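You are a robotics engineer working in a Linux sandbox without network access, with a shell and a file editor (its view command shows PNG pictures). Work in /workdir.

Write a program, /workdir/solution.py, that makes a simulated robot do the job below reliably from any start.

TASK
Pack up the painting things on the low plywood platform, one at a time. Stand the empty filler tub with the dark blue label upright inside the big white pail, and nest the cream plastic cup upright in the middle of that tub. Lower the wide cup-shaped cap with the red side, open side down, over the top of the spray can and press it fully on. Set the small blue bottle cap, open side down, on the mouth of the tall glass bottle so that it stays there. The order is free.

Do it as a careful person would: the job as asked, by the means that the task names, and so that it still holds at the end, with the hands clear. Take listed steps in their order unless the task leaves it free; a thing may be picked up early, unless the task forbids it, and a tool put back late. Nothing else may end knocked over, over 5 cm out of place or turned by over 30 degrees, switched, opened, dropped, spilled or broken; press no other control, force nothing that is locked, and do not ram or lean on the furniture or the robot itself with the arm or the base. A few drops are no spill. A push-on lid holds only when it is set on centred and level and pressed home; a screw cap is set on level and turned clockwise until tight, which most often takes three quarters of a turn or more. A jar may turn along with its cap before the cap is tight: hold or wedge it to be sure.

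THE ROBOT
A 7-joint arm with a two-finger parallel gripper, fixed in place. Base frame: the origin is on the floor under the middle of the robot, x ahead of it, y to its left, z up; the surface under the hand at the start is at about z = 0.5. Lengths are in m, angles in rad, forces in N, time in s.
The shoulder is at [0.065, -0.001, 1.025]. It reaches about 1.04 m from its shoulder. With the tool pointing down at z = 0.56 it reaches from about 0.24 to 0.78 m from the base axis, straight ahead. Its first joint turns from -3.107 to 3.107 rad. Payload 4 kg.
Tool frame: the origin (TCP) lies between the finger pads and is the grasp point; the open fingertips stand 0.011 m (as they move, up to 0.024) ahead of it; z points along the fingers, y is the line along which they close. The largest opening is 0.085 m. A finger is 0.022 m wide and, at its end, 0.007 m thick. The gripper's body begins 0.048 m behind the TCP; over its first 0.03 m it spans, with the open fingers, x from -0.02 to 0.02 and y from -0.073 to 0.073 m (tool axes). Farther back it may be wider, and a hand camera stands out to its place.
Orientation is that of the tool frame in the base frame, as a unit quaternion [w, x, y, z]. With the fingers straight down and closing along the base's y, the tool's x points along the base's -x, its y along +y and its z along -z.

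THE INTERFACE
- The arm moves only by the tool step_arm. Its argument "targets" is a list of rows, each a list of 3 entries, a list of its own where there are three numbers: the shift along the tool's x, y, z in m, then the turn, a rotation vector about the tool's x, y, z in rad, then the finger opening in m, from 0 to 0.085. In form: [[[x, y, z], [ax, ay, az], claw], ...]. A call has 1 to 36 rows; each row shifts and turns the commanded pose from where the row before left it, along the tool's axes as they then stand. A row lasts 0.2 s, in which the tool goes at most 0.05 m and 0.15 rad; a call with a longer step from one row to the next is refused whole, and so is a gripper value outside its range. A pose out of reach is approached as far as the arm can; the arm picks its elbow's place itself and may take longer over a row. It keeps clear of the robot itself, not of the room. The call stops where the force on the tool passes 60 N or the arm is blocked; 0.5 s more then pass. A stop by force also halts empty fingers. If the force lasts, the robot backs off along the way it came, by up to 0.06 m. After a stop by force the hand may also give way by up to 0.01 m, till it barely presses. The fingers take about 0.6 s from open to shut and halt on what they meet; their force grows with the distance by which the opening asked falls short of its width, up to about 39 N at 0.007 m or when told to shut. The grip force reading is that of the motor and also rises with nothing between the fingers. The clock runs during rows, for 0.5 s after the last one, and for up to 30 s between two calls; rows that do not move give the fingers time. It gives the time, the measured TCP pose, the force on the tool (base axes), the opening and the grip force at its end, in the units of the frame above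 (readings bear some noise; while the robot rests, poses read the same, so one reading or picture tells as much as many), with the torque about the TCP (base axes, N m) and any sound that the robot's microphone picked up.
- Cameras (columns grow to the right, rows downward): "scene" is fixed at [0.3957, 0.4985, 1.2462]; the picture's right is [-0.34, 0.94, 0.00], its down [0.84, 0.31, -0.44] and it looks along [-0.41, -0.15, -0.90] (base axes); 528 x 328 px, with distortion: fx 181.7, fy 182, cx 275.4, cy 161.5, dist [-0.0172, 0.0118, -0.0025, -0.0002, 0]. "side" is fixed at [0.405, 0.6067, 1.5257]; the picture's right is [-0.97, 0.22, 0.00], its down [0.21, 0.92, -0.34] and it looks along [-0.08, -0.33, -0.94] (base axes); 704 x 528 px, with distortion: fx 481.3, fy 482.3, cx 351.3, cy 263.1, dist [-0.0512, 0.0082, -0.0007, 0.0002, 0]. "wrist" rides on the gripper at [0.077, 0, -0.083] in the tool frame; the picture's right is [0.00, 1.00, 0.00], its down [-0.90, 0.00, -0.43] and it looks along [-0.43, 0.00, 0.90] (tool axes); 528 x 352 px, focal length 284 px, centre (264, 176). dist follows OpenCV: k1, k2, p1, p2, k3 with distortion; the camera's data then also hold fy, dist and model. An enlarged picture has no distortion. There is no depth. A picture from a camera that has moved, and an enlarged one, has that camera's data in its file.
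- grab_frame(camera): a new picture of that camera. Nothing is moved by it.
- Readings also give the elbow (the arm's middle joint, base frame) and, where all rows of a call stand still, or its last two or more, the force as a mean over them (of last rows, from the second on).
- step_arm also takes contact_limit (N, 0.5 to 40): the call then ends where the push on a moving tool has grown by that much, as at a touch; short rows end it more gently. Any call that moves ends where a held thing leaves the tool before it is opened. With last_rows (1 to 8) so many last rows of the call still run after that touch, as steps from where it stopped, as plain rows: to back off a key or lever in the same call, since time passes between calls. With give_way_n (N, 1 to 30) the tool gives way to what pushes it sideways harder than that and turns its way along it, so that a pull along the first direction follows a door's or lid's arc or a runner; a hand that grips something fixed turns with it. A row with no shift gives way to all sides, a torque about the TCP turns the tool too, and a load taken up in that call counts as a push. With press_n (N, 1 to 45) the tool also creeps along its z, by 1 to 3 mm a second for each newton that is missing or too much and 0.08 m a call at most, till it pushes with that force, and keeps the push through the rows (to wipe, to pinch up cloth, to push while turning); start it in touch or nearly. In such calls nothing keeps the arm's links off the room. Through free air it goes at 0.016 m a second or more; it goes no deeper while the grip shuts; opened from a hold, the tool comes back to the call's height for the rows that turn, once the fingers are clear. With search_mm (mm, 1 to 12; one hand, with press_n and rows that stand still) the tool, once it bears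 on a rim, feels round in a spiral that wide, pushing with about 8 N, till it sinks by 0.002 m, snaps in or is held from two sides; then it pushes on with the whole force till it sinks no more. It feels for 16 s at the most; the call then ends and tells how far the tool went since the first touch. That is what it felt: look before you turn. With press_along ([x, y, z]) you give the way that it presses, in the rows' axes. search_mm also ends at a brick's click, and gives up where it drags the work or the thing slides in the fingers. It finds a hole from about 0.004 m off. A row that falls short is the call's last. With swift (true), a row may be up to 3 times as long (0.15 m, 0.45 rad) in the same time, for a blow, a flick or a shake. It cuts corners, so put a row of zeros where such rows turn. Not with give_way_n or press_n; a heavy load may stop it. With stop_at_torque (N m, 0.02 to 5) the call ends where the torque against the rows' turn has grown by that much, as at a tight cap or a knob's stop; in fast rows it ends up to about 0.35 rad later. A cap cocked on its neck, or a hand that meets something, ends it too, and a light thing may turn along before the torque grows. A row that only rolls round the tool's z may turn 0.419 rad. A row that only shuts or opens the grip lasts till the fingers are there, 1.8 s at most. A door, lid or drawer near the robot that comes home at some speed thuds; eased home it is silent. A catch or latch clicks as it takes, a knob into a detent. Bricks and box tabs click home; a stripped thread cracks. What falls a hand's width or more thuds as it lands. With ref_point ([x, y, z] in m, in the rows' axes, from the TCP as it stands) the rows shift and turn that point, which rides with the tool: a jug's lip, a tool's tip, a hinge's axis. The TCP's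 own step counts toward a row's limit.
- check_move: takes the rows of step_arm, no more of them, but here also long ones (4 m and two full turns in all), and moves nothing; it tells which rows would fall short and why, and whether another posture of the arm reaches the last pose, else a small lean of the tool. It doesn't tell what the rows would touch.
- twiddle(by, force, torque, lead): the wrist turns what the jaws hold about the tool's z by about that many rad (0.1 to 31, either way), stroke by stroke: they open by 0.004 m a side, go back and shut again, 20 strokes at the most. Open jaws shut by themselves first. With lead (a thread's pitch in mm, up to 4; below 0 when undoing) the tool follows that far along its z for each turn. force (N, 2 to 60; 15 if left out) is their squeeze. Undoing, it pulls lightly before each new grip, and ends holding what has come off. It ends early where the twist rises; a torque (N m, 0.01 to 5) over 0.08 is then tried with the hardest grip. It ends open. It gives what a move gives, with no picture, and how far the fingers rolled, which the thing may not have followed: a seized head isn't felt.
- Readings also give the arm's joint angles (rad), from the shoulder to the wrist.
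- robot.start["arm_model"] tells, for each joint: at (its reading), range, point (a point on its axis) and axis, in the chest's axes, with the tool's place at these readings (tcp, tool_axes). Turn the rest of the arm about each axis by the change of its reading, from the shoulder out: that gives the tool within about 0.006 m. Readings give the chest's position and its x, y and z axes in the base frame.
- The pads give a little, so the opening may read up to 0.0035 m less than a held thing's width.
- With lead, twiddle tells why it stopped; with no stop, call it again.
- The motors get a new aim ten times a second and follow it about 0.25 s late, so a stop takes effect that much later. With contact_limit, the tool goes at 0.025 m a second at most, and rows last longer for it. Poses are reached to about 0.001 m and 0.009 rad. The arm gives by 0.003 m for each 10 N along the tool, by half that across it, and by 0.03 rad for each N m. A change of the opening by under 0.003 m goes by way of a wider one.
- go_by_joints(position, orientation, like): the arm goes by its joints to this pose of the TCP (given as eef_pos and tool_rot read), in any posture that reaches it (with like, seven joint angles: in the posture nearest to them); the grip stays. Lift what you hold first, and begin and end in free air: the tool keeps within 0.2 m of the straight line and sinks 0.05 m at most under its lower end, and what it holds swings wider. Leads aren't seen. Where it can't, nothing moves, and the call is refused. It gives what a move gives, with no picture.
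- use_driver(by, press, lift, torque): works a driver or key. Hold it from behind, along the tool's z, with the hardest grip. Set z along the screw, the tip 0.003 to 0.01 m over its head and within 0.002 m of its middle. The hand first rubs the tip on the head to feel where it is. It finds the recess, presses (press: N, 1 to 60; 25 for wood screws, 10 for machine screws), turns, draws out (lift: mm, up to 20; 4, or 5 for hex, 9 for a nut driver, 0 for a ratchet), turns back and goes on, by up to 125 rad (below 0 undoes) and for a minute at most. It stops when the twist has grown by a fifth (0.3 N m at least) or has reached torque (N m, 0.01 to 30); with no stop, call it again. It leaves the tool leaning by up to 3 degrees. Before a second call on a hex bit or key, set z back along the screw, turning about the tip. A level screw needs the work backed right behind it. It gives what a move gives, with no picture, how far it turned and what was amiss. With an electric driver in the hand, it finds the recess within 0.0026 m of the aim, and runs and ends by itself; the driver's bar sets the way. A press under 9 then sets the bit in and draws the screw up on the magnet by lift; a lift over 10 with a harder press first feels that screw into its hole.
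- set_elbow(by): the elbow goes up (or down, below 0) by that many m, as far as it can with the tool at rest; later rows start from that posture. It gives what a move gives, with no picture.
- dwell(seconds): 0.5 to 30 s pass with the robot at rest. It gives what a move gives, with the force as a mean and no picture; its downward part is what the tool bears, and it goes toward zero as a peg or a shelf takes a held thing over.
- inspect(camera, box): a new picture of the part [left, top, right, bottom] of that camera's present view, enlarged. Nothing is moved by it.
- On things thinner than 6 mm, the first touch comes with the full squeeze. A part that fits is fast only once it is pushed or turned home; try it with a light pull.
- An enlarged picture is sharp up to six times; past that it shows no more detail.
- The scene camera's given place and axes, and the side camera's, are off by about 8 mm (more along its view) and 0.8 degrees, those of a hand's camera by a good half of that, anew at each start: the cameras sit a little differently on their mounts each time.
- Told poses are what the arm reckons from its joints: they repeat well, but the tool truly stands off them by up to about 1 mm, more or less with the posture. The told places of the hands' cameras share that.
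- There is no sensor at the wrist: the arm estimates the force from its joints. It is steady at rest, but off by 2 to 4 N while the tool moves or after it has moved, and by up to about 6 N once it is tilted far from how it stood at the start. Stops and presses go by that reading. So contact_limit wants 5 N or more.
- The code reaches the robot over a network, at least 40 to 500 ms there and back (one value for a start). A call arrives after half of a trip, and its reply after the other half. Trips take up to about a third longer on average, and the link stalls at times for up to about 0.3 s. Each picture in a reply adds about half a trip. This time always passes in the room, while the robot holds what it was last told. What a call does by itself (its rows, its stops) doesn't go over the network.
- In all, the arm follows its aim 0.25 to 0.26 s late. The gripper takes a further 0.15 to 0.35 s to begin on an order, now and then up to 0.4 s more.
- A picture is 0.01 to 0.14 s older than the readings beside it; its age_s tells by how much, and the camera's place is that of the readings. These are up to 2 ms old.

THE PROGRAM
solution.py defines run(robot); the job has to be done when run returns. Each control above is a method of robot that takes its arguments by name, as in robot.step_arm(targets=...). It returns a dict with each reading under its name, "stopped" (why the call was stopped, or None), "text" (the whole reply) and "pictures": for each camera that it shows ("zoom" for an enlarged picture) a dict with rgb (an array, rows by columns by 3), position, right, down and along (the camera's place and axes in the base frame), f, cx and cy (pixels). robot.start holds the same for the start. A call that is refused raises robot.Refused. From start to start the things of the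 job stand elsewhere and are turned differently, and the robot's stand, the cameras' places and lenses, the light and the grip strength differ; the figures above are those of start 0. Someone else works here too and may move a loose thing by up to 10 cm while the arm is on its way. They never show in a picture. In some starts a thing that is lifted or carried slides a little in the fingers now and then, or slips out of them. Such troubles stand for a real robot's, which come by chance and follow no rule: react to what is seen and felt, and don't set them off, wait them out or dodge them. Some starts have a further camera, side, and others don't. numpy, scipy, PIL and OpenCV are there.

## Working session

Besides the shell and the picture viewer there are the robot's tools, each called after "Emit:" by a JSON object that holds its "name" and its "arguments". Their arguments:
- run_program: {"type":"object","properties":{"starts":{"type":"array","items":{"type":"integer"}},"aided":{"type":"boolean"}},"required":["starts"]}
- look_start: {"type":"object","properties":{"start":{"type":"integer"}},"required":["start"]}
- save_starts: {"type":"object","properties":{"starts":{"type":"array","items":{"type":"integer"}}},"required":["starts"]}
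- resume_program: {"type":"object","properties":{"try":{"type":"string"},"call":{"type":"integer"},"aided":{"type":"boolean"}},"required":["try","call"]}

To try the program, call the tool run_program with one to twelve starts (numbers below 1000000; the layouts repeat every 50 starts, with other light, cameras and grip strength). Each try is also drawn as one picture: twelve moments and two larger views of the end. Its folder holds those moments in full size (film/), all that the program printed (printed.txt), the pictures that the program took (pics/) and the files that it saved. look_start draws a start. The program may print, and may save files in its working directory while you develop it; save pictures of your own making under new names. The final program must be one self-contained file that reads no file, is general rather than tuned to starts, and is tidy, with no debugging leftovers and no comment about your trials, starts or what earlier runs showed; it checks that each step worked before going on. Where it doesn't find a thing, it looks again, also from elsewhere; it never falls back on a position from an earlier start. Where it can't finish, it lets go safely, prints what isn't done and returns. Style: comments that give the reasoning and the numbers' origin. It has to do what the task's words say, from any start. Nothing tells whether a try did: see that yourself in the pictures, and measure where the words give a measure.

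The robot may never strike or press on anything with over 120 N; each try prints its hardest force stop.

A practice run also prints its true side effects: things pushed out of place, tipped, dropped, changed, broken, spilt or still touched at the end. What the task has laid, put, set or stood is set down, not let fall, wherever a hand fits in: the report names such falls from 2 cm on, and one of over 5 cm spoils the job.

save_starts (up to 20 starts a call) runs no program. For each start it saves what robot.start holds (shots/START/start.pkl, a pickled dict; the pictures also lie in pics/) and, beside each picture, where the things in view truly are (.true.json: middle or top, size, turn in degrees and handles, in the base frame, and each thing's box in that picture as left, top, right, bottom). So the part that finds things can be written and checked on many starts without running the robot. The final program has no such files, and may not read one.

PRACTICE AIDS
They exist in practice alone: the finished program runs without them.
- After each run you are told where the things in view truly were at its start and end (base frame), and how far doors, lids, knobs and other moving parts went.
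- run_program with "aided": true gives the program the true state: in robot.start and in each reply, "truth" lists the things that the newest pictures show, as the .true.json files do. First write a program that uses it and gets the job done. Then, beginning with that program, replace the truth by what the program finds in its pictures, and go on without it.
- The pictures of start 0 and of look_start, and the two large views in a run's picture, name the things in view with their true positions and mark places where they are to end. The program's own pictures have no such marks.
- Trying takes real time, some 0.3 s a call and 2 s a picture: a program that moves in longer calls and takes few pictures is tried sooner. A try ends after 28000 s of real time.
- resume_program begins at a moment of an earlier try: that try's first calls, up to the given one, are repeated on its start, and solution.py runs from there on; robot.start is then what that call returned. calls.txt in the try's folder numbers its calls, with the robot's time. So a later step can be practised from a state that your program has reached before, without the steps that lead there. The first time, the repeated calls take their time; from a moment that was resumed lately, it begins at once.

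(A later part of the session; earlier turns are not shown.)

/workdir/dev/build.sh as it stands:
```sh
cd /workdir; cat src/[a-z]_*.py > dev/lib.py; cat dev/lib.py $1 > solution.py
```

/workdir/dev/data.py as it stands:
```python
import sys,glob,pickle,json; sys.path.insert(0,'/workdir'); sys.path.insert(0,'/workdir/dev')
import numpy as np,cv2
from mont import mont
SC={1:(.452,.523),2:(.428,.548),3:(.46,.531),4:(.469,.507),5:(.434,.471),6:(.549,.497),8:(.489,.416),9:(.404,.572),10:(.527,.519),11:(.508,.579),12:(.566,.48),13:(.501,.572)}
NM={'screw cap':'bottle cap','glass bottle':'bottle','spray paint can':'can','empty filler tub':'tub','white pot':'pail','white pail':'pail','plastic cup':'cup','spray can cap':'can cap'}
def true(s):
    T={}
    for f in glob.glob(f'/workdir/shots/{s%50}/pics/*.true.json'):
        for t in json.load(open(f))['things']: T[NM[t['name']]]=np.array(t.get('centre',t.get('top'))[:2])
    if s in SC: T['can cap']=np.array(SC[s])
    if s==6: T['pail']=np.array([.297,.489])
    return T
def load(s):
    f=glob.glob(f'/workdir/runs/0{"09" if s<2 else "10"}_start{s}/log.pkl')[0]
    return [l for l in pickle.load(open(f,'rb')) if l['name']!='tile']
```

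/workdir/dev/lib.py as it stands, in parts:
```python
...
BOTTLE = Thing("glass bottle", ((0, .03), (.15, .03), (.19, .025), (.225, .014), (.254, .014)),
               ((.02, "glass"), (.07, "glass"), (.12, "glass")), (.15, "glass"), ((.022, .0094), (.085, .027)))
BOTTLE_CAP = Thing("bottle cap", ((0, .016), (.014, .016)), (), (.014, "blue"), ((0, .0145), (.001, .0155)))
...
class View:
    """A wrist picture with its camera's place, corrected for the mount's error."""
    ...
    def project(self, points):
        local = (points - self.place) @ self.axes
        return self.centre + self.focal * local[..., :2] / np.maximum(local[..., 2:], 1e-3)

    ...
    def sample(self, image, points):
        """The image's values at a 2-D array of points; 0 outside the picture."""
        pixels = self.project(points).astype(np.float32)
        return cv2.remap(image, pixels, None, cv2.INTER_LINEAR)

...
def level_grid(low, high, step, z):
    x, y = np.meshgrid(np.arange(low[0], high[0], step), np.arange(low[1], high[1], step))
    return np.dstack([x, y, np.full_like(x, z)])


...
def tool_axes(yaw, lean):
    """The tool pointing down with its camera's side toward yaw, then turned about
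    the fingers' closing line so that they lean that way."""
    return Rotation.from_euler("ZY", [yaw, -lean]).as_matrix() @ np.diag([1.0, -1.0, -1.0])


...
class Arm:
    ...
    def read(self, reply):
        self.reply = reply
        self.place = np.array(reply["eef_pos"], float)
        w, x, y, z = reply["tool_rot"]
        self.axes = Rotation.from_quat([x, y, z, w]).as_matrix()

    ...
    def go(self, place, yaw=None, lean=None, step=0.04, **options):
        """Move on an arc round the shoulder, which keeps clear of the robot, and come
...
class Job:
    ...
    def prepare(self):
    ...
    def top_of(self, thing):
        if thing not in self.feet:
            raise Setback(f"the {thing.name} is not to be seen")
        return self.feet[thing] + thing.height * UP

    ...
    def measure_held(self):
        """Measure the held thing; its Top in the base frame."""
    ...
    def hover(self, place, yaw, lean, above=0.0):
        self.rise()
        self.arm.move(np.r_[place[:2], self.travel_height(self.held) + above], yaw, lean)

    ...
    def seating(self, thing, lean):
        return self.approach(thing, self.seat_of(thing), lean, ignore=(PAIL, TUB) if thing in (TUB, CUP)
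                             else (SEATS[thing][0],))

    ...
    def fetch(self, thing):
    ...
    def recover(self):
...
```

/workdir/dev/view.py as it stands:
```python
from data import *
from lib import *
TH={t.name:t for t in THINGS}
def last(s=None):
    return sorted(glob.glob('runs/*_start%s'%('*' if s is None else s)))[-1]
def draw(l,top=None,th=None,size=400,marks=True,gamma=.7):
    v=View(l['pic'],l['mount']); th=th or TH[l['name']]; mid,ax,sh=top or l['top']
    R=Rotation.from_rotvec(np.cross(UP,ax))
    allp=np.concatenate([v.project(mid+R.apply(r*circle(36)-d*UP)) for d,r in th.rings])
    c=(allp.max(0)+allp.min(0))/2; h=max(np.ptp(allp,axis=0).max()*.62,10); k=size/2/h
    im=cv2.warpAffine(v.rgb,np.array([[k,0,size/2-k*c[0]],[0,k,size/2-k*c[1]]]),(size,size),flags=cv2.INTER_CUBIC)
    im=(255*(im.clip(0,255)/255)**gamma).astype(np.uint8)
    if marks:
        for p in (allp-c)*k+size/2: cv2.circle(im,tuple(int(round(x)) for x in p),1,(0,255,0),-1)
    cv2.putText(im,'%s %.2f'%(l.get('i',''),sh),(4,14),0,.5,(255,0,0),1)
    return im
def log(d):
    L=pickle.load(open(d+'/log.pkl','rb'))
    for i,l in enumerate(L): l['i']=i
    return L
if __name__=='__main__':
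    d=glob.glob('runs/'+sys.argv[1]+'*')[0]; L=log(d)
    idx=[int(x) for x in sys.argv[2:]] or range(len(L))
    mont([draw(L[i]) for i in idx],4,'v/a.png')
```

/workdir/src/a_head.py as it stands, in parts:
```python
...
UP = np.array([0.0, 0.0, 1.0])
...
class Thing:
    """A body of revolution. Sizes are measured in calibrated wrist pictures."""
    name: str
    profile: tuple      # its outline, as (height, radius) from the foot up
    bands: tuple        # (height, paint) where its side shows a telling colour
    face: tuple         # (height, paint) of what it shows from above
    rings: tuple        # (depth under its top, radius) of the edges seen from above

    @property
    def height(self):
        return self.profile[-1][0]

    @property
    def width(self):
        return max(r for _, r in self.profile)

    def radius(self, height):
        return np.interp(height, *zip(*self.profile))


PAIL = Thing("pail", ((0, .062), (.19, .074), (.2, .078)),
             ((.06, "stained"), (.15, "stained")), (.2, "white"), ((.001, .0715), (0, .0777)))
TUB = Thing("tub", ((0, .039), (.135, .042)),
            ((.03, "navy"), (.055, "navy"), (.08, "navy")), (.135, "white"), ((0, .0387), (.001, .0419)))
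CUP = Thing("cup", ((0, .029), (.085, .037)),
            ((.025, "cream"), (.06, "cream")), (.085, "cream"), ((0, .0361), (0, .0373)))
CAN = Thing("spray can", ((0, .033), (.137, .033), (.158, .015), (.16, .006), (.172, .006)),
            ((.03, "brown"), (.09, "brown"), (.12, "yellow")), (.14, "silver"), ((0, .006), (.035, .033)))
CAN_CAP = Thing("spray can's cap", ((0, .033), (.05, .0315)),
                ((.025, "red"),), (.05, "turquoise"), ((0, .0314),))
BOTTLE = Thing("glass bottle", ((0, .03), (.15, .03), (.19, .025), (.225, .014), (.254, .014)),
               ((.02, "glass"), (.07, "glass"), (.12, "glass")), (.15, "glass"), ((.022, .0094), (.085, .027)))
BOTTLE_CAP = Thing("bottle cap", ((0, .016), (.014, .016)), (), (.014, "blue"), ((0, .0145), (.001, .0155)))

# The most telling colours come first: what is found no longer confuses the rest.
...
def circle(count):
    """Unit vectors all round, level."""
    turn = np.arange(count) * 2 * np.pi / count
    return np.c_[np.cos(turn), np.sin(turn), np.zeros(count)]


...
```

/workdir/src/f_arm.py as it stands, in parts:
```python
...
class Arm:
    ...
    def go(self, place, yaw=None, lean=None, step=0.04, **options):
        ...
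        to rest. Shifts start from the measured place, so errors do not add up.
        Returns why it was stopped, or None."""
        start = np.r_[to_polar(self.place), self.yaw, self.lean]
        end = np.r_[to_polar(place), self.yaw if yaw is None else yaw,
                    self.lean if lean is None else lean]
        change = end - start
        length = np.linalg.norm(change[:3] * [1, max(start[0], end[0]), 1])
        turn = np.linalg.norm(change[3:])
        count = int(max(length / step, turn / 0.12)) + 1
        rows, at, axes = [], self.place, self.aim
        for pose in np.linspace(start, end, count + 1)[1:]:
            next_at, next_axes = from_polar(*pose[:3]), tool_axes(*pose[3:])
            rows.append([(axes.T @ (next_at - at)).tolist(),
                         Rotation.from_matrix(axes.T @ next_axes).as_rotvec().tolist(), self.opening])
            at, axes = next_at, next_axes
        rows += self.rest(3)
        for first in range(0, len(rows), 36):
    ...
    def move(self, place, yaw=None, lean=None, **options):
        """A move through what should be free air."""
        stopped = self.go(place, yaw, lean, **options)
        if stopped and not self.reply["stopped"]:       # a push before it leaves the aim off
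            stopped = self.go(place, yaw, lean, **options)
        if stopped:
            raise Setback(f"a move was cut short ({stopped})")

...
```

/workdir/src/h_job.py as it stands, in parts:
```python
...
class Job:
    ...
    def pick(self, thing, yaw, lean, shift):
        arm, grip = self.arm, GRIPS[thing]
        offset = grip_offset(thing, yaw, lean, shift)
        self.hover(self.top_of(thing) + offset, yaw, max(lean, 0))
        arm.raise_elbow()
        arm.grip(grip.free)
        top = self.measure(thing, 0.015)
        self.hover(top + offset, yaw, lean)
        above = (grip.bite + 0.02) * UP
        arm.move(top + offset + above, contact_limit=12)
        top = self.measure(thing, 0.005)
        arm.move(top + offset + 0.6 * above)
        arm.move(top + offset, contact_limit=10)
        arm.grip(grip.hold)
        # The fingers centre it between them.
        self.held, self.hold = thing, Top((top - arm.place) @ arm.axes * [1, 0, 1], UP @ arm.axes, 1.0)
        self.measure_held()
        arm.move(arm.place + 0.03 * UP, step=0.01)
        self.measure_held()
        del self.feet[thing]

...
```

```bash
cd /workdir; cp src/e_fit.py dev/e_fit_old.py; cat > src/e_fit.py <<'E'


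# ---------------------------------------------- measuring a top by its edges

@dataclass
class Top:
    """A thing's top as measured: its middle, its axis, and the share of its
    outline along which an edge was found."""
    middle: np.ndarray
    axis: np.ndarray
    share: float

    @property
    def tilt(self):
        return np.arccos(min(self.axis[2], 1.0))


def edge_image(view, blur):
    """Colour structure tensor, in units of the picture's own grain."""
    rgb = cv2.GaussianBlur(view.rgb, (0, 0), blur)
    gx, gy = cv2.Sobel(rgb, cv2.CV_32F, 1, 0), cv2.Sobel(rgb, cv2.CV_32F, 0, 1)
    tensor = np.dstack([(gx * gx).sum(2), 2 * (gx * gy).sum(2), (gy * gy).sum(2)])
    return tensor / np.float32(np.median(tensor[..., 0] + tensor[..., 2]) + 0.5)


class RingFit:
    """Fits a thing's circles to the edges in a picture. A pose is the middle of
    its top and the x and y of a rotation vector."""

    def __init__(self, view, thing, expected):
        self.view, self.expected = view, expected
        self.pixel = np.linalg.norm(expected[:3] - view.place) / view.focal     # its size there
        self.edges = edge_image(view, max(0.0002 / self.pixel, 1.2))
        depth, radius, upward = np.repeat(thing.rings, 90, axis=0).T[..., None]
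        self.spoke = np.tile(np.arange(90), len(thing.rings))
        self.outward = circle(90)[self.spoke]
        self.points = radius * self.outward - depth * UP
        surface = self.turn(expected).apply(upward * UP + (1 - upward) * self.outward)
        sight = view.place - self.outline(expected)
        facing = (surface * sight).sum(1) > 0.1 * np.linalg.norm(sight, axis=1)
        self.spoke, self.outward, self.points = self.spoke[facing], self.outward[facing], self.points[facing]

    @staticmethod
    def turn(pose):
        return Rotation.from_rotvec([pose[3], pose[4], 0])

    def outline(self, pose, shift=0.0):
        return pose[:3] + (self.points + shift) @ self.turn(pose).as_matrix().T

    def normals(self, pose):
        """Across the outline, in the picture."""
        ahead = self.outline(pose, 1e-4 * np.cross(UP, self.outward))
        along = self.view.project(ahead) - self.view.project(self.outline(pose))
        return np.c_[along[:, 1], -along[:, 0]] / np.linalg.norm(along, axis=1, keepdims=True)

    def strength(self, edges, points, n):
        """Of the edges that run along the outline, and of all edges."""
        tensor = self.view.sample(edges, points)
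        along = (tensor * np.c_[n[:, 0] ** 2, n[:, 0] * n[:, 1], n[:, 1] ** 2]).sum(-1)
        return np.maximum(along, 0), tensor[..., 0] + tensor[..., 2]

    def search(self, reach, step, heights):
        """The best shift for each height. Heights are tried along the line of sight,
        where they change the size alone. Strong edges count no more than plain ones."""
        sight = self.expected[:3] - self.view.place
        grid = level_grid((-reach, -reach), (reach + step / 2,) * 2, step, 0).reshape(-1, 3)
        edges = edge_image(self.view, max(0.6 * step / self.pixel, 1.2))
        outline, n = self.outline(self.expected), self.normals(self.expected)
        for height in heights:
            shifts = grid + height * sight / sight[2]
            along, whole = self.strength(edges, shifts[:, None] + outline, n)
            yield self.expected + np.r_[shifts[((2 * along - whole) / (whole + 8)).mean(1).argmax()], 0, 0]

    def refine(self, pose, free):
        """Draw the circles to the nearest edge on each spoke by changing the free
        parts of the pose. Gives the pose and how well each point fits, from 0 to 1."""
        close = max(0.0003, 1.2 * self.pixel)
        for window in (0.0012, 0.0006, 0.0005):
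            grows = np.linspace(-1, 1, 41) * max(window, 2.5 * self.pixel)
            points, n = self.outline(pose, grows[:, None, None] * self.outward), self.normals(pose)
            along, whole = self.strength(self.edges, points, n)
            peak = along.argmax(0), np.arange(len(n))
            good = ((peak[0] > 0) & (peak[0] < len(grows) - 1) & (along[peak] > 6)
                    & (along[peak] > 0.8 * whole[peak]))
            pixels = self.view.project(points[peak])

            def misfit(values):
                pose[free] = values
                gaps = ((self.view.project(self.outline(pose)) - pixels) * n).sum(1) * self.pixel / close
                # A weak pull toward the expected tilt settles what the outline leaves open.
                return np.r_[gaps * good, (pose - self.expected)[3:] / 0.2]

            gaps = misfit(least_squares(misfit, pose[free], loss="cauchy", f_scale=0.5, x_scale=0.001).x)
        return pose, good * np.maximum(1 - gaps[:-2] ** 2, 0)


def measure_top(view, thing, middle, reach, rise=0.0, axis=UP):
    """Measure the thing's top, up to reach to the side of middle. With rise, its
    height may be that far off and its tilt is fitted too; without, both are taken
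    as known. One circle fits the next one's edge at a wrong height, so every
    height is followed up, and the one that explains most edges wins."""
    fit = RingFit(view, thing, np.r_[middle, np.cross(UP, axis)[:2]])
    step = max(min(thing.rings[0][1] / 10, 0.001), reach / 25)
    heights = np.linspace(-rise, rise, 1 + 2 * int(rise / 0.002))
    free = [0, 1, 2, 3, 4] if rise else [0, 1]
    pose, fitting = max((fit.refine(pose, free) for pose in fit.search(reach, step, heights)),
                        key=lambda result: result[1].sum())
    return Top(pose[:3], fit.turn(pose).apply(UP), len(set(fit.spoke[fitting > 0])) / 90)
E
python3 - <<'E'
s=open('/workdir/src/a_head.py').read()
s=s.replace('''    rings: tuple        # (depth under its top, radius) of the edges seen from above''','''    rings: tuple        # its edges: (depth under its top, radius, 1 if facing up to 0 if outward)''')
s=s.replace("((.001, .0715), (0, .0777))","((.001, .0715, 1), (0, .0777, 1))").replace("((0, .0387), (.001, .0419))","((0, .0387, 1), (.001, .0419, 1))").replace("((0, .0361), (0, .0373))","((0, .0361, 1), (0, .0373, 1))").replace("((0, .006), (.035, .033))","((0, .006, 1), (.035, .033, 1))").replace("((0, .0314),)","((0, .0314, 1),)").replace("((.022, .0094), (.085, .027))","((.022, .0094, 1), (.085, .027, 1))").replace("(.014, \"blue\"), ((0, .0145), (.001, .0155)))","(.014, \"blue\"),\n                   ((0, .0145, 1), (.001, .0155, .5), (.014, .0155, 0)))")
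open('/workdir/src/a_head.py','w').write(s)
s=open('/workdir/dev/view.py').read()
s=s.replace("for d,r in th.rings","for d,r,_ in th.rings")
open('/workdir/dev/view.py','w').write(s)
E
sh dev/build.sh dev/x.py
cat > dev/t16.py <<'E'
from view import *
import time
for d in sorted(glob.glob('runs/'+sys.argv[1]+'*')):
  L=log(d); print(d)
  for l in L:
    if len(sys.argv)>2 and sys.argv[2] not in l['name']: continue
    th=TH[l['name']]; t0=time.time()
    t=measure_top(View(l['pic'],l['mount']),th,*l['args'],**l['kw']); tr=l['truth']
    e=((t.middle-t.axis*th.height/2-tr['centre'])*1e3).round(1) if tr and 'centre' in tr else ''
    print(l['i'],l['name'],'*' if len(l['args'])>2 else '','vs old',((t.middle-l['top'][0])*1e3).round(1),'true',e,'tilt %.1f sh %.2f (%.2f)'%(np.degrees(t.tilt),t.share,l['top'][2]),'hold',((t.middle-l['place'])@l['axes']*1e3).round(1) if l['held'] else '','%.1fs'%(time.time()-t0))
E
python3 dev/t16.py 022 'bottle cap'
```

```text
runs/022_start1
0 bottle cap  vs old [-0. -0.  0.] true [-0.3  0.4  0. ] tilt 0.0 sh 1.00 (1.00) hold  0.2s
1 bottle cap  vs old [-0. -0.  0.] true [-0.1  0.4  0. ] tilt 0.0 sh 1.00 (1.00) hold  0.1s
2 bottle cap * vs old [4.7 1.5 4.8] true [-0.7  0.4 -0.4] tilt 0.4 sh 0.98 (0.96) hold [-1.1 -0.5 12.4] 0.4s
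3 bottle cap * vs old [-0.1 -0.  -0.1] true [-0.6  0.4 -0.5] tilt 0.2 sh 0.99 (0.99) hold [-0.8 -0.2 12.7] 0.4s
6 bottle cap * vs old [0.  0.  0.1] true [-0.9  0.1 -0.5] tilt 0.2 sh 0.97 (0.98) hold [-0.9 -0.2 12.5] 0.4s
7 bottle cap * vs old [2.3 1.9 2.4] true [-0.9 -0.   0.4] tilt 0.1 sh 0.97 (0.83) hold [-1.  -0.3 12.1] 0.4s
8 bottle cap * vs old [2.  1.4 1.9] true [-0.2  0.7  0.3] tilt 0.1 sh 0.97 (0.81) hold [-0.8 -0.2 12. ] 0.4s
9 bottle cap * vs old [2.  1.4 1.9] true [-0.5  0.5  0.5] tilt 0.1 sh 0.94 (0.81) hold [-0.9 -0.5 12.3] 0.5s
10 bottle cap * vs old [2.1 1.5 2. ] true [-0.6  0.5  0.2] tilt 0.1 sh 0.98 (0.83) hold [-0.7 -0.3 12.8] 0.3s
11 bottle cap * vs old [2.1 1.4 2. ] true [-0.4  0.3 -0.5] tilt 0.3 sh 0.97 (0.82) hold [-0.9  0.1 12.5] 0.5s
12 bottle cap  vs old [-0. -0.  0.] true [-11.3 107.8 242. ] tilt 0.0 sh 0.60 (0.60) hold  0.1s
runs/022_start11
0 bottle cap  vs old [-0. -0.  0.] true [-1.  -0.   0.9] tilt 0.0 sh 0.94 (0.98) hold  0.1s
1 bottle cap  vs old [-0.1 -0.1  0. ] true [-0.7 -0.5  0.9] tilt 0.0 sh 0.90 (0.90) hold  0.1s
2 bottle cap * vs old [ 4.5 -0.7  5.7] true [-1.4 -0.  -0.7] tilt 0.3 sh 0.99 (0.97) hold [-1.1 -0.2 15. ] 0.3s
3 bottle cap * vs old [ 4.8 -0.7  6.2] true [-1.3  0.5 -1. ] tilt 0.2 sh 1.00 (0.99) hold [-1.  -0.4 15.1] 0.4s
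6 bottle cap * vs old [0.1 0.1 0.2] true [-0.7  0.  -1. ] tilt 0.2 sh 0.99 (0.98) hold [-0.7 -0.5 15.1] 0.4s
7 bottle cap * vs old [0.1 0.1 0.2] true [-1.2 -0.1 -0.8] tilt 0.2 sh 0.99 (0.98) hold [-0.7 -0.5 14.8] 0.3s
8 bottle cap * vs old [0.1 0.1 0.2] true [-0.7 -0.4 -1.1] tilt 0.2 sh 0.98 (0.99) hold [-0.8 -0.4 15. ] 0.4s
9 bottle cap * vs old [0.1 0.1 0.2] true [-1.4 -0.1 -1.1] tilt 0.0 sh 0.99 (0.99) hold [-0.9 -0.4 15.2] 0.3s
10 bottle cap  vs old [ 0. -0.  0.] true [ 0.9  1.4 -7.1] tilt 0.0 sh 0.60 (0.60) hold  0.1s
runs/022_start14
2 bottle cap  vs old [-0. -0.  0.] true [-0.8  0.7  0.3] tilt 0.0 sh 1.00 (1.00) hold  0.1s
3 bottle cap  vs old [0. 0. 0.] true [-0.4  0.7  0.3] tilt 0.0 sh 1.00 (1.00) hold  0.1s
4 bottle cap * vs old [-0.  -0.   0.1] true [-0.6  0.8 -0.4] tilt 0.1 sh 1.00 (1.00) hold [ 0.8  0.3 16.4] 0.3s
5 bottle cap * vs old [ 0.   0.  -0.1] true [-0.6  1.  -0. ] tilt 0.2 sh 1.00 (1.00) hold [ 0.7  0.  16.1] 0.4s
8 bottle cap * vs old [-0.1 -0.3 -1.6] true [-0.6  0.7 -0. ] tilt 0.3 sh 1.00 (0.90) hold [ 0.5 -0.6 16.1] 0.6s
9 bottle cap * vs old [-0.1 -0.2 -1.3] true [-1.3  0.7 -0.4] tilt 0.3 sh 1.00 (0.92) hold [ 0.5 -0.7 16.2] 0.5s
10 bottle cap * vs old [-0.1 -0.2 -1.4] true [-1.3  0.7 -0.3] tilt 0.3 sh 1.00 (0.92) hold [ 0.5 -0.7 16.2] 0.4s
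11 bottle cap * vs old [-0.2 -0.2 -1.3] true [-1.3  0.1 -0.3] tilt 0.3 sh 1.00 (0.92) hold [ 0.7 -0.6 16.3] 0.3s
12 bottle cap * vs old [-1.5 -2.1 -6.4] true [-1.2  0.5 -0.2] tilt 0.3 sh 1.00 (0.98) hold [ 0.4 -0.8 16.1] 0.4s
13 bottle cap * vs old [0. 0. 0.] true [-0.8  0.3  0.3] tilt 0.6 sh 1.00 (1.00) hold [ 0.2 -0.5 16.2] 0.4s
14 bottle cap  vs old [-0. -0.  0.] true [-1.1  0.5 -1.7] tilt 0.0 sh 1.00 (1.00) hold  0.1s
runs/022_start20
2 bottle cap  vs old [ 0. -0.  0.] true [-0.6 -0.3  1. ] tilt 0.0 sh 0.98 (0.98) hold  0.1s
3 bottle cap  vs old [0. 0. 0.] true [-0.9  0.   1. ] tilt 0.0 sh 0.94 (0.96) hold  0.1s
4 bottle cap * vs old [-0.   0.  -0.1] true [-1.4  0.3 -0.3] tilt 0.4 sh 0.98 (0.98) hold [ 0.6  0.6 16.3] 0.4s
5 bottle cap * vs old [-0. -0.  0.] true [-1.4 -0.  -0.5] tilt 0.4 sh 0.99 (0.99) hold [ 0.5  0.7 16.1] 0.5s
8 bottle cap * vs old [0.  0.  0.1] true [-1.  -1.   0.4] tilt 0.3 sh 0.99 (0.99) hold [ 0.   0.3 16.2] 0.4s
9 bottle cap * vs old [0. 0. 0.] true [-0.3 -0.6  0.4] tilt 0.2 sh 1.00 (1.00) hold [ 0.3  0.3 15.9] 0.4s
10 bottle cap * vs old [0.  0.  0.1] true [-1.1 -0.8  0.2] tilt 0.3 sh 0.99 (0.99) hold [ 0.1  0.3 16. ] 0.4s
11 bottle cap * vs old [0. 0. 0.] true [-0.2 -0.6  0.3] tilt 0.3 sh 0.98 (0.99) hold [ 0.4  0.3 16.1] 0.4s
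12 bottle cap * vs old [0. 0. 0.] true [-0.2 -0.5  0.5] tilt 0.2 sh 1.00 (1.00) hold [ 0.5  0.2 15.8] 0.4s
13 bottle cap * vs old [0.  0.  0.1] true [-0.1 -0.3 -0.2] tilt 0.2 sh 1.00 (1.00) hold [ 0.3  0.2 15.9] 0.4s
14 bottle cap  vs old [-0. -0.  0.] true [-0.5 -0.7 -1. ] tilt 0.0 sh 1.00 (1.00) hold  0.1s
runs/022_start3
2 bottle cap  vs old [-0.  0.  0.] true [-0.6 -0.7  0.1] tilt 0.0 sh 0.94 (0.97) hold  0.2s
3 bottle cap  vs old [-0.  0.  0.] true [-0.8 -0.4  0.1] tilt 0.0 sh 1.00 (1.00) hold  0.1s
4 bottle cap * vs old [-0.2  0.1 -0.2] true [-0.3 -0.5 -0.7] tilt 0.3 sh 0.99 (0.99) hold [-0.4  0.8 13.5] 1.0s
5 bottle cap * vs old [ 4.7 -1.9  5.2] true [-0.9 -1.2 -0.1] tilt 0.2 sh 0.99 (0.94) hold [-0.2  1.  13.3] 0.4s
runs/022_start8
2 bottle cap  vs old [-0.  0.  0.] true [-0.7 -0.3  1.1] tilt 0.0 sh 0.92 (0.94) hold  0.1s
3 bottle cap  vs old [-0.1  0.   0. ] true [-0.5 -0.8  1.1] tilt 0.0 sh 0.91 (0.93) hold  0.1s
4 bottle cap * vs old [-0.2  0.2 -0.3] true [-1.1 -0.2 -1.2] tilt 0.4 sh 0.98 (0.99) hold [-1.   0.2 14. ] 0.3s
5 bottle cap * vs old [-0.  0. -0.] true [-0.  -0.3 -1. ] tilt 0.1 sh 1.00 (1.00) hold [-0.9  0.4 13.7] 0.3s
8 bottle cap * vs old [5.1 2.  5.8] true [ 0.  -0.8  0. ] tilt 0.1 sh 0.97 (0.98) hold [-0.9  1.  13.1] 0.4s
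9 bottle cap * vs old [4.9 1.9 5.5] true [-0.9 -0.9  0.1] tilt 0.3 sh 0.97 (0.91) hold [-0.9  0.2 13.1] 0.6s
10 bottle cap * vs old [-0. -0. -0.] true [ 0.1 -1.  -0.1] tilt 0.2 sh 0.97 (0.98) hold [-1.1  0.4 13.4] 0.4s
11 bottle cap * vs old [4.9 1.9 5.5] true [-1.  -0.8 -0.8] tilt 0.2 sh 0.97 (0.93) hold [-1.2  0.6 13.5] 0.4s
12 bottle cap * vs old [4.9 1.9 5.5] true [-0.1 -0.4 -0.9] tilt 0.2 sh 0.98 (0.93) hold [-1.   0.5 13.1] 0.4s
13 bottle cap * vs old [-0. -0.  0.] true [-0.2 -0.6 -0.9] tilt 0.3 sh 0.99 (0.99) hold [-1.   0.6 13.6] 0.4s
14 bottle cap  vs old [-0. -0.  0.] true [-359.4 -120.6  233.1] tilt 0.0 sh 0.58 (0.59) hold  0.1s
```

```bash
cd /workdir; grep -l search_mm dev/*.py; cat > dev/e12.py <<'E'

def carry(s,foot,tip=0.0,**o):
    a=s.arm; lean=np.arctan2(s.hold.axis[0],-s.hold.axis[2])+tip
    return a.go(foot-tool_axes(a.yaw,lean)@(s.hold.middle-s.held.height*s.hold.axis),lean=lean,**o)
def run(robot):
    J=Job(robot); J.prepare(); a=J.arm
    for _ in range(3):
        try: J.fetch(BOTTLE_CAP); break
        except Setback as e: print(e); J.recover()
    lean=a.lean; yaw=J.seating(BOTTLE_CAP,lean)[1]; R=tool_axes(yaw,0); low=-R[:,0]
    for d in [(0,0,0),(1,0,0),(-1,0,0),(0,1,0),(0,-1,0),(0,0,1),(0,0,-1),(0,2,0),(0,-2,0),(2,0,0),(-2,0,0)]:
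        b0=J.top_of(BOTTLE); J.sight(BOTTLE,yaw,lean); J.hover(J.top_of(BOTTLE)-a.axes@J.hold.middle,yaw,lean); J.measure_held()
        m=J.top_of(BOTTLE)+np.array(d[0]*R[:,0]+d[1]*R[:,1]+d[2]*UP)*1e-3
        carry(J,m+.0025*low+.008*UP,.2); F=[]
        for p,tip in ((.0025*low+.0003*UP,.2),(-.001*low+.0003*UP,.2),(-.001*low-.0025*UP,0)):
            carry(J,m+p,tip,step=.002); F.append(np.round(a.reply['wrist_force'],0).tolist())
        st=carry(J,m-.012*UP,step=.002,contact_limit=6)
        t=J.measure_held()
        print(d,'moved',((J.top_of(BOTTLE)-b0)*1e3).round(1)[:2],'depth %.1f tilt %.1f'%((J.top_of(BOTTLE)[2]+.014-t.middle[2])*1e3,np.degrees(t.tilt)),((t.middle-J.top_of(BOTTLE))@R*1e3).round(1)[:2],'hold',(J.hold.middle*1e3).round(1),F)
        a.go(a.place+.016*UP,step=.002)
E
sh dev/build.sh dev/e12.py
```

```text
(no output)
```

Emit:
{"name": "run_program", "arguments": {"starts": [1,11,14]}}

```text
start 1: the program ran to its end; ended at 325 s after 187 calls; force stops 0; side effects: pet/cap is still touched; picture: runs/023_start1/film.png
truly, at the start (base frame, m): screw cap middle [0.579, 0.24, 0.507], turned -45.0 degrees; glass bottle middle [0.597, 0.458, 0.627], turned -179.0 degrees; spray paint can middle [0.414, 0.27, 0.586], turned -30.0 degrees; empty filler tub middle [0.681, 0.049, 0.567], turned -44.0 degrees; white pot top [0.281, 0.536, 0.504], turned 133.0 degrees; plastic cup middle [0.682, 0.335, 0.542], turned -113.0 degrees
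truly, at the end (base frame, m): screw cap middle [0.593, 0.455, 0.776], turned -17.0 degrees; glass bottle middle [0.595, 0.457, 0.627], turned -179.0 degrees; spray paint can middle [0.414, 0.27, 0.586], turned -30.0 degrees; empty filler tub middle [0.681, 0.049, 0.567], turned -44.0 degrees; white pot top [0.281, 0.536, 0.504], turned 133.0 degrees; plastic cup middle [0.682, 0.335, 0.542], turned -113.0 degrees; spray can cap middle [0.452, 0.523, 0.525], turned -45.0 degrees; white pail middle [0.281, 0.536, 0.6], turned 133.0 degrees; chalk block middle [0.908, 0.552, 0.506], turned 5.0 degrees
(0, 0, 0) moved [-2.4  1.1] depth 10.0 tilt 0.2 [ 0.4 -0.5] hold [-0.3 -0.4 12.7] [[-0.0, 0.0, -0.0], [-0.0, 1.0, 0.0], [-1.0, 0.0, 0.0]]
(1, 0, 0) moved [-1.  -0.4] depth 0.4 tilt 0.2 [3.1 0.4] hold [ 0.1 -0.2 12.9] [[-1.0, 1.0, -0.0], [-1.0, 0.0, -0.0], [-2.0, -2.0, 4.0]]
(-1, 0, 0) moved [0.1 0. ] depth 10.2 tilt 0.2 [-0.1  0.1] hold [-0.1 -0.1 12.8] [[-1.0, 0.0, 0.0], [-1.0, -0.0, -0.0], [-2.0, -1.0, 0.0]]
(0, 1, 0) moved [-0.9 -0.4] depth 9.9 tilt 0.2 [0.5 0.8] hold [-0.  -0.3 12.7] [[0.0, 2.0, 2.0], [-0.0, 1.0, 1.0], [-1.0, 0.0, 1.0]]
(0, -1, 0) moved [ 0.4 -0.6] depth 0.3 tilt 0.5 [ 2. -1.] hold [-0.2 -0.3 12.9] [[-1.0, -0.0, 1.0], [-1.0, -1.0, 2.0], [-0.0, 0.0, 4.0]]
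(0, 0, 1) moved [-0.2 -0.2] depth 0.4 tilt 0.6 [ 2.  -0.1] hold [-0.  -0.  12.9] [[-0.0, -0.0, 1.0], [-1.0, 0.0, 1.0], [-1.0, 1.0, 2.0]]
(0, 0, -1) moved [-0.   0.3] depth 10.4 tilt 0.3 [0.6 0.3] hold [ 0.1 -0.2 13.4] [[-0.0, 0.0, 1.0], [-1.0, 0.0, 0.0], [-0.0, 1.0, 0.0]]
(0, 2, 0) moved [-0.3 -0.7] depth 0.1 tilt 0.1 [2.2 1.2] hold [ 0.  -0.2 12.8] [[-0.0, 0.0, 0.0], [-1.0, 0.0, 1.0], [-2.0, -0.0, 4.0]]
(0, -2, 0) moved [-0.1 -0. ] depth 0.3 tilt 0.4 [ 1.5 -2. ] hold [-0.2 -0.6 13.3] [[-0.0, 0.0, 1.0], [-1.0, 1.0, 0.0], [-1.0, 0.0, 3.0]]
(2, 0, 0) moved [0.4 0.2] depth 3.5 tilt 14.3 [ 4.5 -0.6] hold [ 1.8 -0.3 12.5] [[-1.0, 1.0, 3.0], [-2.0, 0.0, 6.0], [-1.0, 0.0, 8.0]]
(-2, 0, 0) moved [-0.5 -0.3] depth 1.2 tilt 0.7 [-0.4 -0.3] hold [ 1.2 -0.3 13.8] [[0.0, 1.0, 0.0], [0.0, 1.0, -0.0], [-1.0, 1.0, 3.0]]

start 11: the program ran to its end; ended at 302 s after 187 calls; force stops 0; side effects: pet/cap is still touched; picture: runs/023_start11/film.png
truly, at the start (base frame, m): screw cap middle [0.636, 0.297, 0.507], turned -45.0 degrees; glass bottle middle [0.548, 0.393, 0.627], turned -27.0 degrees; spray paint can middle [0.471, 0.258, 0.586], turned 174.0 degrees; empty filler tub middle [0.656, 0.061, 0.567], turned 102.0 degrees; white pot top [0.322, 0.383, 0.504], turned -67.0 degrees; plastic cup middle [0.705, 0.257, 0.542], turned -35.0 degrees; white pail middle [0.322, 0.383, 0.6], turned -67.0 degrees
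truly, at the end (base frame, m): screw cap middle [0.547, 0.393, 0.776], turned -2.0 degrees; glass bottle middle [0.547, 0.393, 0.627], turned -27.0 degrees; spray paint can middle [0.471, 0.258, 0.586], turned 174.0 degrees; empty filler tub middle [0.656, 0.061, 0.567], turned 102.0 degrees; white pot top [0.322, 0.383, 0.504], turned -67.0 degrees; plastic cup middle [0.705, 0.257, 0.542], turned -35.0 degrees; white pail middle [0.322, 0.383, 0.6], turned -67.0 degrees; spray can cap middle [0.508, 0.579, 0.525], turned -45.0 degrees
(0, 0, 0) moved [-1.1 -0.9] depth 11.2 tilt 0.4 [-0.3 -0.1] hold [-0.1 -0.4 14. ] [[-1.0, 1.0, 0.0], [-2.0, 0.0, 2.0], [-1.0, -0.0, -0.0]]
(1, 0, 0) moved [-0.2  0. ] depth 1.5 tilt 0.5 [ 2.5 -0.8] hold [-0.2 -0.6 13.4] [[-0.0, 2.0, 2.0], [-1.0, -1.0, 3.0], [-2.0, -0.0, 3.0]]
(-1, 0, 0) moved [0.1 0.1] depth 11.0 tilt 0.5 [ 0.  -0.5] hold [ 0.2 -0.8 13.9] [[-0.0, 0.0, 1.0], [-2.0, -1.0, 1.0], [-1.0, 1.0, 1.0]]
(0, 1, 0) moved [ 0. -0.] depth 1.9 tilt 0.5 [1.8 1. ] hold [-0.2 -0.4 14.1] [[-1.0, -0.0, 0.0], [0.0, -0.0, 1.0], [-0.0, 0.0, 3.0]]
(0, -1, 0) moved [-0.1  0.2] depth 1.7 tilt 0.2 [ 2.3 -0.6] hold [ 0.1 -0.3 13.7] [[-1.0, 0.0, 1.0], [-2.0, -1.0, -0.0], [-2.0, 0.0, 3.0]]
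(0, 0, 1) moved [ 0.  -0.1] depth 1.7 tilt 0.3 [ 1.7 -0. ] hold [-0.1 -0.4 13.8] [[0.0, 1.0, 2.0], [0.0, -1.0, 2.0], [-1.0, 0.0, 2.0]]
(0, 0, -1) moved [ 0.1 -0. ] depth 11.4 tilt 0.2 [ 0.6 -0.3] hold [-0.2 -0.6 13.8] [[-1.0, 1.0, 2.0], [-2.0, 1.0, 2.0], [-2.0, -0.0, 1.0]]
(0, 2, 0) moved [-0.6 -0.3] depth 1.9 tilt 0.6 [2.4 1.9] hold [-0.3 -0.2 14.2] [[-1.0, 2.0, 2.0], [-2.0, 1.0, 2.0], [-1.0, 1.0, 4.0]]
(0, -2, 0) moved [0.1 0.2] depth 2.0 tilt 0.5 [ 1.3 -1.7] hold [ 0.  -0.1 14.2] [[-0.0, 0.0, 2.0], [-1.0, 0.0, 3.0], [0.0, -0.0, 4.0]]
(2, 0, 0) moved [-0.3 -0.5] depth 1.9 tilt 0.3 [ 3.9 -0.2] hold [ 0.1 -0.7 13.9] [[0.0, 0.0, 2.0], [0.0, -0.0, 1.0], [0.0, 0.0, 2.0]]
(-2, 0, 0) moved [0.2 0.4] depth 3.6 tilt 6.2 [1.  0.5] hold [ 1.  -0.2 14.4] [[-0.0, 1.0, 3.0], [-1.0, 1.0, 1.0], [-1.0, -0.0, 3.0]]

start 14: the program ran to its end; ended at 312 s after 191 calls; force stops 0; side effects: pet/cap is still touched; picture: runs/023_start14/film.png
truly, at the start (base frame, m): screw cap middle [0.512, 0.379, 0.507], turned -45.0 degrees; glass bottle middle [0.469, 0.596, 0.627], turned -3.0 degrees; spray paint can middle [0.435, 0.349, 0.586], turned -119.0 degrees; empty filler tub middle [0.645, 0.141, 0.567], turned 159.0 degrees; white pot top [0.277, 0.52, 0.504], turned 168.0 degrees; plastic cup middle [0.722, 0.289, 0.542], turned -125.0 degrees
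truly, at the end (base frame, m): screw cap middle [0.47, 0.595, 0.776], turned 120.0 degrees; glass bottle middle [0.47, 0.595, 0.627], turned -3.0 degrees; spray paint can middle [0.435, 0.349, 0.586], turned -119.0 degrees; empty filler tub middle [0.645, 0.141, 0.567], turned 159.0 degrees; white pot top [0.277, 0.52, 0.504], turned 168.0 degrees; plastic cup middle [0.722, 0.289, 0.542], turned -125.0 degrees; spray can cap middle [0.385, 0.662, 0.525], turned -45.0 degrees; white pail middle [0.277, 0.52, 0.6], turned 168.0 degrees
(0, 0, 0) moved [-1.5 -1. ] depth 10.4 tilt 0.0 [ 0.5 -0.2] hold [ 0.5 -0.4 16.2] [[-0.0, -0.0, 0.0], [-0.0, -1.0, -1.0], [0.0, -1.0, -0.0]]
(1, 0, 0) moved [-0.1 -0.1] depth 10.3 tilt 0.4 [1.7 0.3] hold [ 0.5 -0.7 15.9] [[-0.0, -0.0, 1.0], [0.0, -2.0, -0.0], [-1.0, -1.0, -0.0]]
(-1, 0, 0) moved [ 0.1 -0. ] depth 1.1 tilt 0.8 [0.3 0.6] hold [ 0.9 -0.4 15.9] [[-0.0, -0.0, 0.0], [0.0, -2.0, -0.0], [-1.0, -0.0, 2.0]]
(0, 1, 0) moved [0.2 0.2] depth 10.4 tilt 0.5 [0.5 0.8] hold [ 0.6 -0.7 16.2] [[-1.0, -1.0, 2.0], [-1.0, -1.0, -1.0], [-1.0, -1.0, -1.0]]
(0, -1, 0) moved [ 0.8 -1.2] depth 10.4 tilt 0.5 [ 1.1 -0.9] hold [ 0.7 -0.9 16. ] [[-0.0, -1.0, 0.0], [0.0, -2.0, -1.0], [-0.0, -1.0, -0.0]]
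(0, 0, 1) moved [-0.1 -0.1] depth 10.2 tilt 0.3 [ 0.1 -0.3] hold [ 0.7 -0.6 16.2] [[-0.0, 0.0, -0.0], [-1.0, -1.0, 0.0], [0.0, -2.0, -2.0]]
(0, 0, -1) moved [ 0.1 -0. ] depth 10.4 tilt 0.3 [ 0.5 -0.5] hold [ 0.8 -0.7 16.3] [[-0.0, -0.0, -0.0], [0.0, -0.0, 2.0], [-0.0, -1.0, -2.0]]
(0, 2, 0) moved [-0.4 -0.4] depth 0.5 tilt 0.3 [2.2 1.7] hold [ 0.8 -0.6 16. ] [[-0.0, -0.0, 1.0], [-1.0, -2.0, 2.0], [1.0, -0.0, 3.0]]
(0, -2, 0) moved [-0.2  0.1] depth 0.6 tilt 0.4 [ 2.2 -1.4] hold [ 0.9 -0.5 16.2] [[1.0, -0.0, 1.0], [-1.0, -2.0, 0.0], [0.0, -1.0, 4.0]]
(2, 0, 0) moved [0.1 0.1] depth 10.2 tilt 0.4 [ 3.2 -0.1] hold [ 1.  -0.7 16.3] [[0.0, -0.0, 0.0], [1.0, -2.0, -1.0], [-1.0, -2.0, -2.0]]
(-2, 0, 0) moved [0.4 0.4] depth 0.7 tilt 0.3 [0.1 0. ] hold [ 1.  -0.4 16.3] [[-1.0, -1.0, -2.0], [-0.0, -1.0, 0.0], [0.0, -0.0, 2.0]]
```

```bash
cd /workdir; python3 - <<'E'
s=open('src/f_arm.py').read()
s=s.replace("count = int(max(length / step, turn / 0.12)) + 1","count = int(max(length, turn / 3) / step) + 1")
open('src/f_arm.py','w').write(s)
s=open('src/h_job.py').read()
s=s.replace("""        self.measure_held()
        arm.move(arm.place + 0.03 * UP, step=0.01)""","""        self.bias = self.measure_held().middle[2] - top[2]
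        arm.move(arm.place + 0.03 * UP, step=0.01)""")
open('src/h_job.py','w').write(s)
s=open('dev/e12.py').read()
s=s.replace("m=J.top_of(BOTTLE)+np","m=J.top_of(BOTTLE)+J.bias*UP+np")
s=s.replace("carry(J,m+.0025*low+.008*UP,.2)","carry(J,m+.002*low+.009*UP,.3)")
s=s.replace("for p,tip in ((.0025*low+.0003*UP,.2),(-.001*low+.0003*UP,.2),(-.001*low-.0025*UP,0)):","for p,tip,step in ((.002*low+.0002*UP,.3,.002),(-.0015*low+.0002*UP,.3,.001),(-.001*low-.0025*UP,0,.006)):")
s=s.replace("carry(J,m+p,tip,step=.002); F.append(np.round(a.reply['wrist_force'],0).tolist())","carry(J,m+p,tip,step=step); F.append(((a.place+a.axes@(J.hold.middle-.014*J.hold.axis)-m-p)@R*[1e3,1e3,-1e3]).round(1).tolist()+[round(a.reply['wrist_force'][2])])")
s=s.replace("(J.top_of(BOTTLE)[2]+.014-t","(J.bias+J.top_of(BOTTLE)[2]+.014-t").replace(",(0,2,0),(0,-2,0),(2,0,0),(-2,0,0)",",(.7,.7,0),(-.7,-.7,0)").replace("'hold',(J.hold.middle*1e3).round(1),","")
open('dev/e12.py','w').write(s)
E
sh dev/build.sh dev/e12.py
```

```text
(no output)
```

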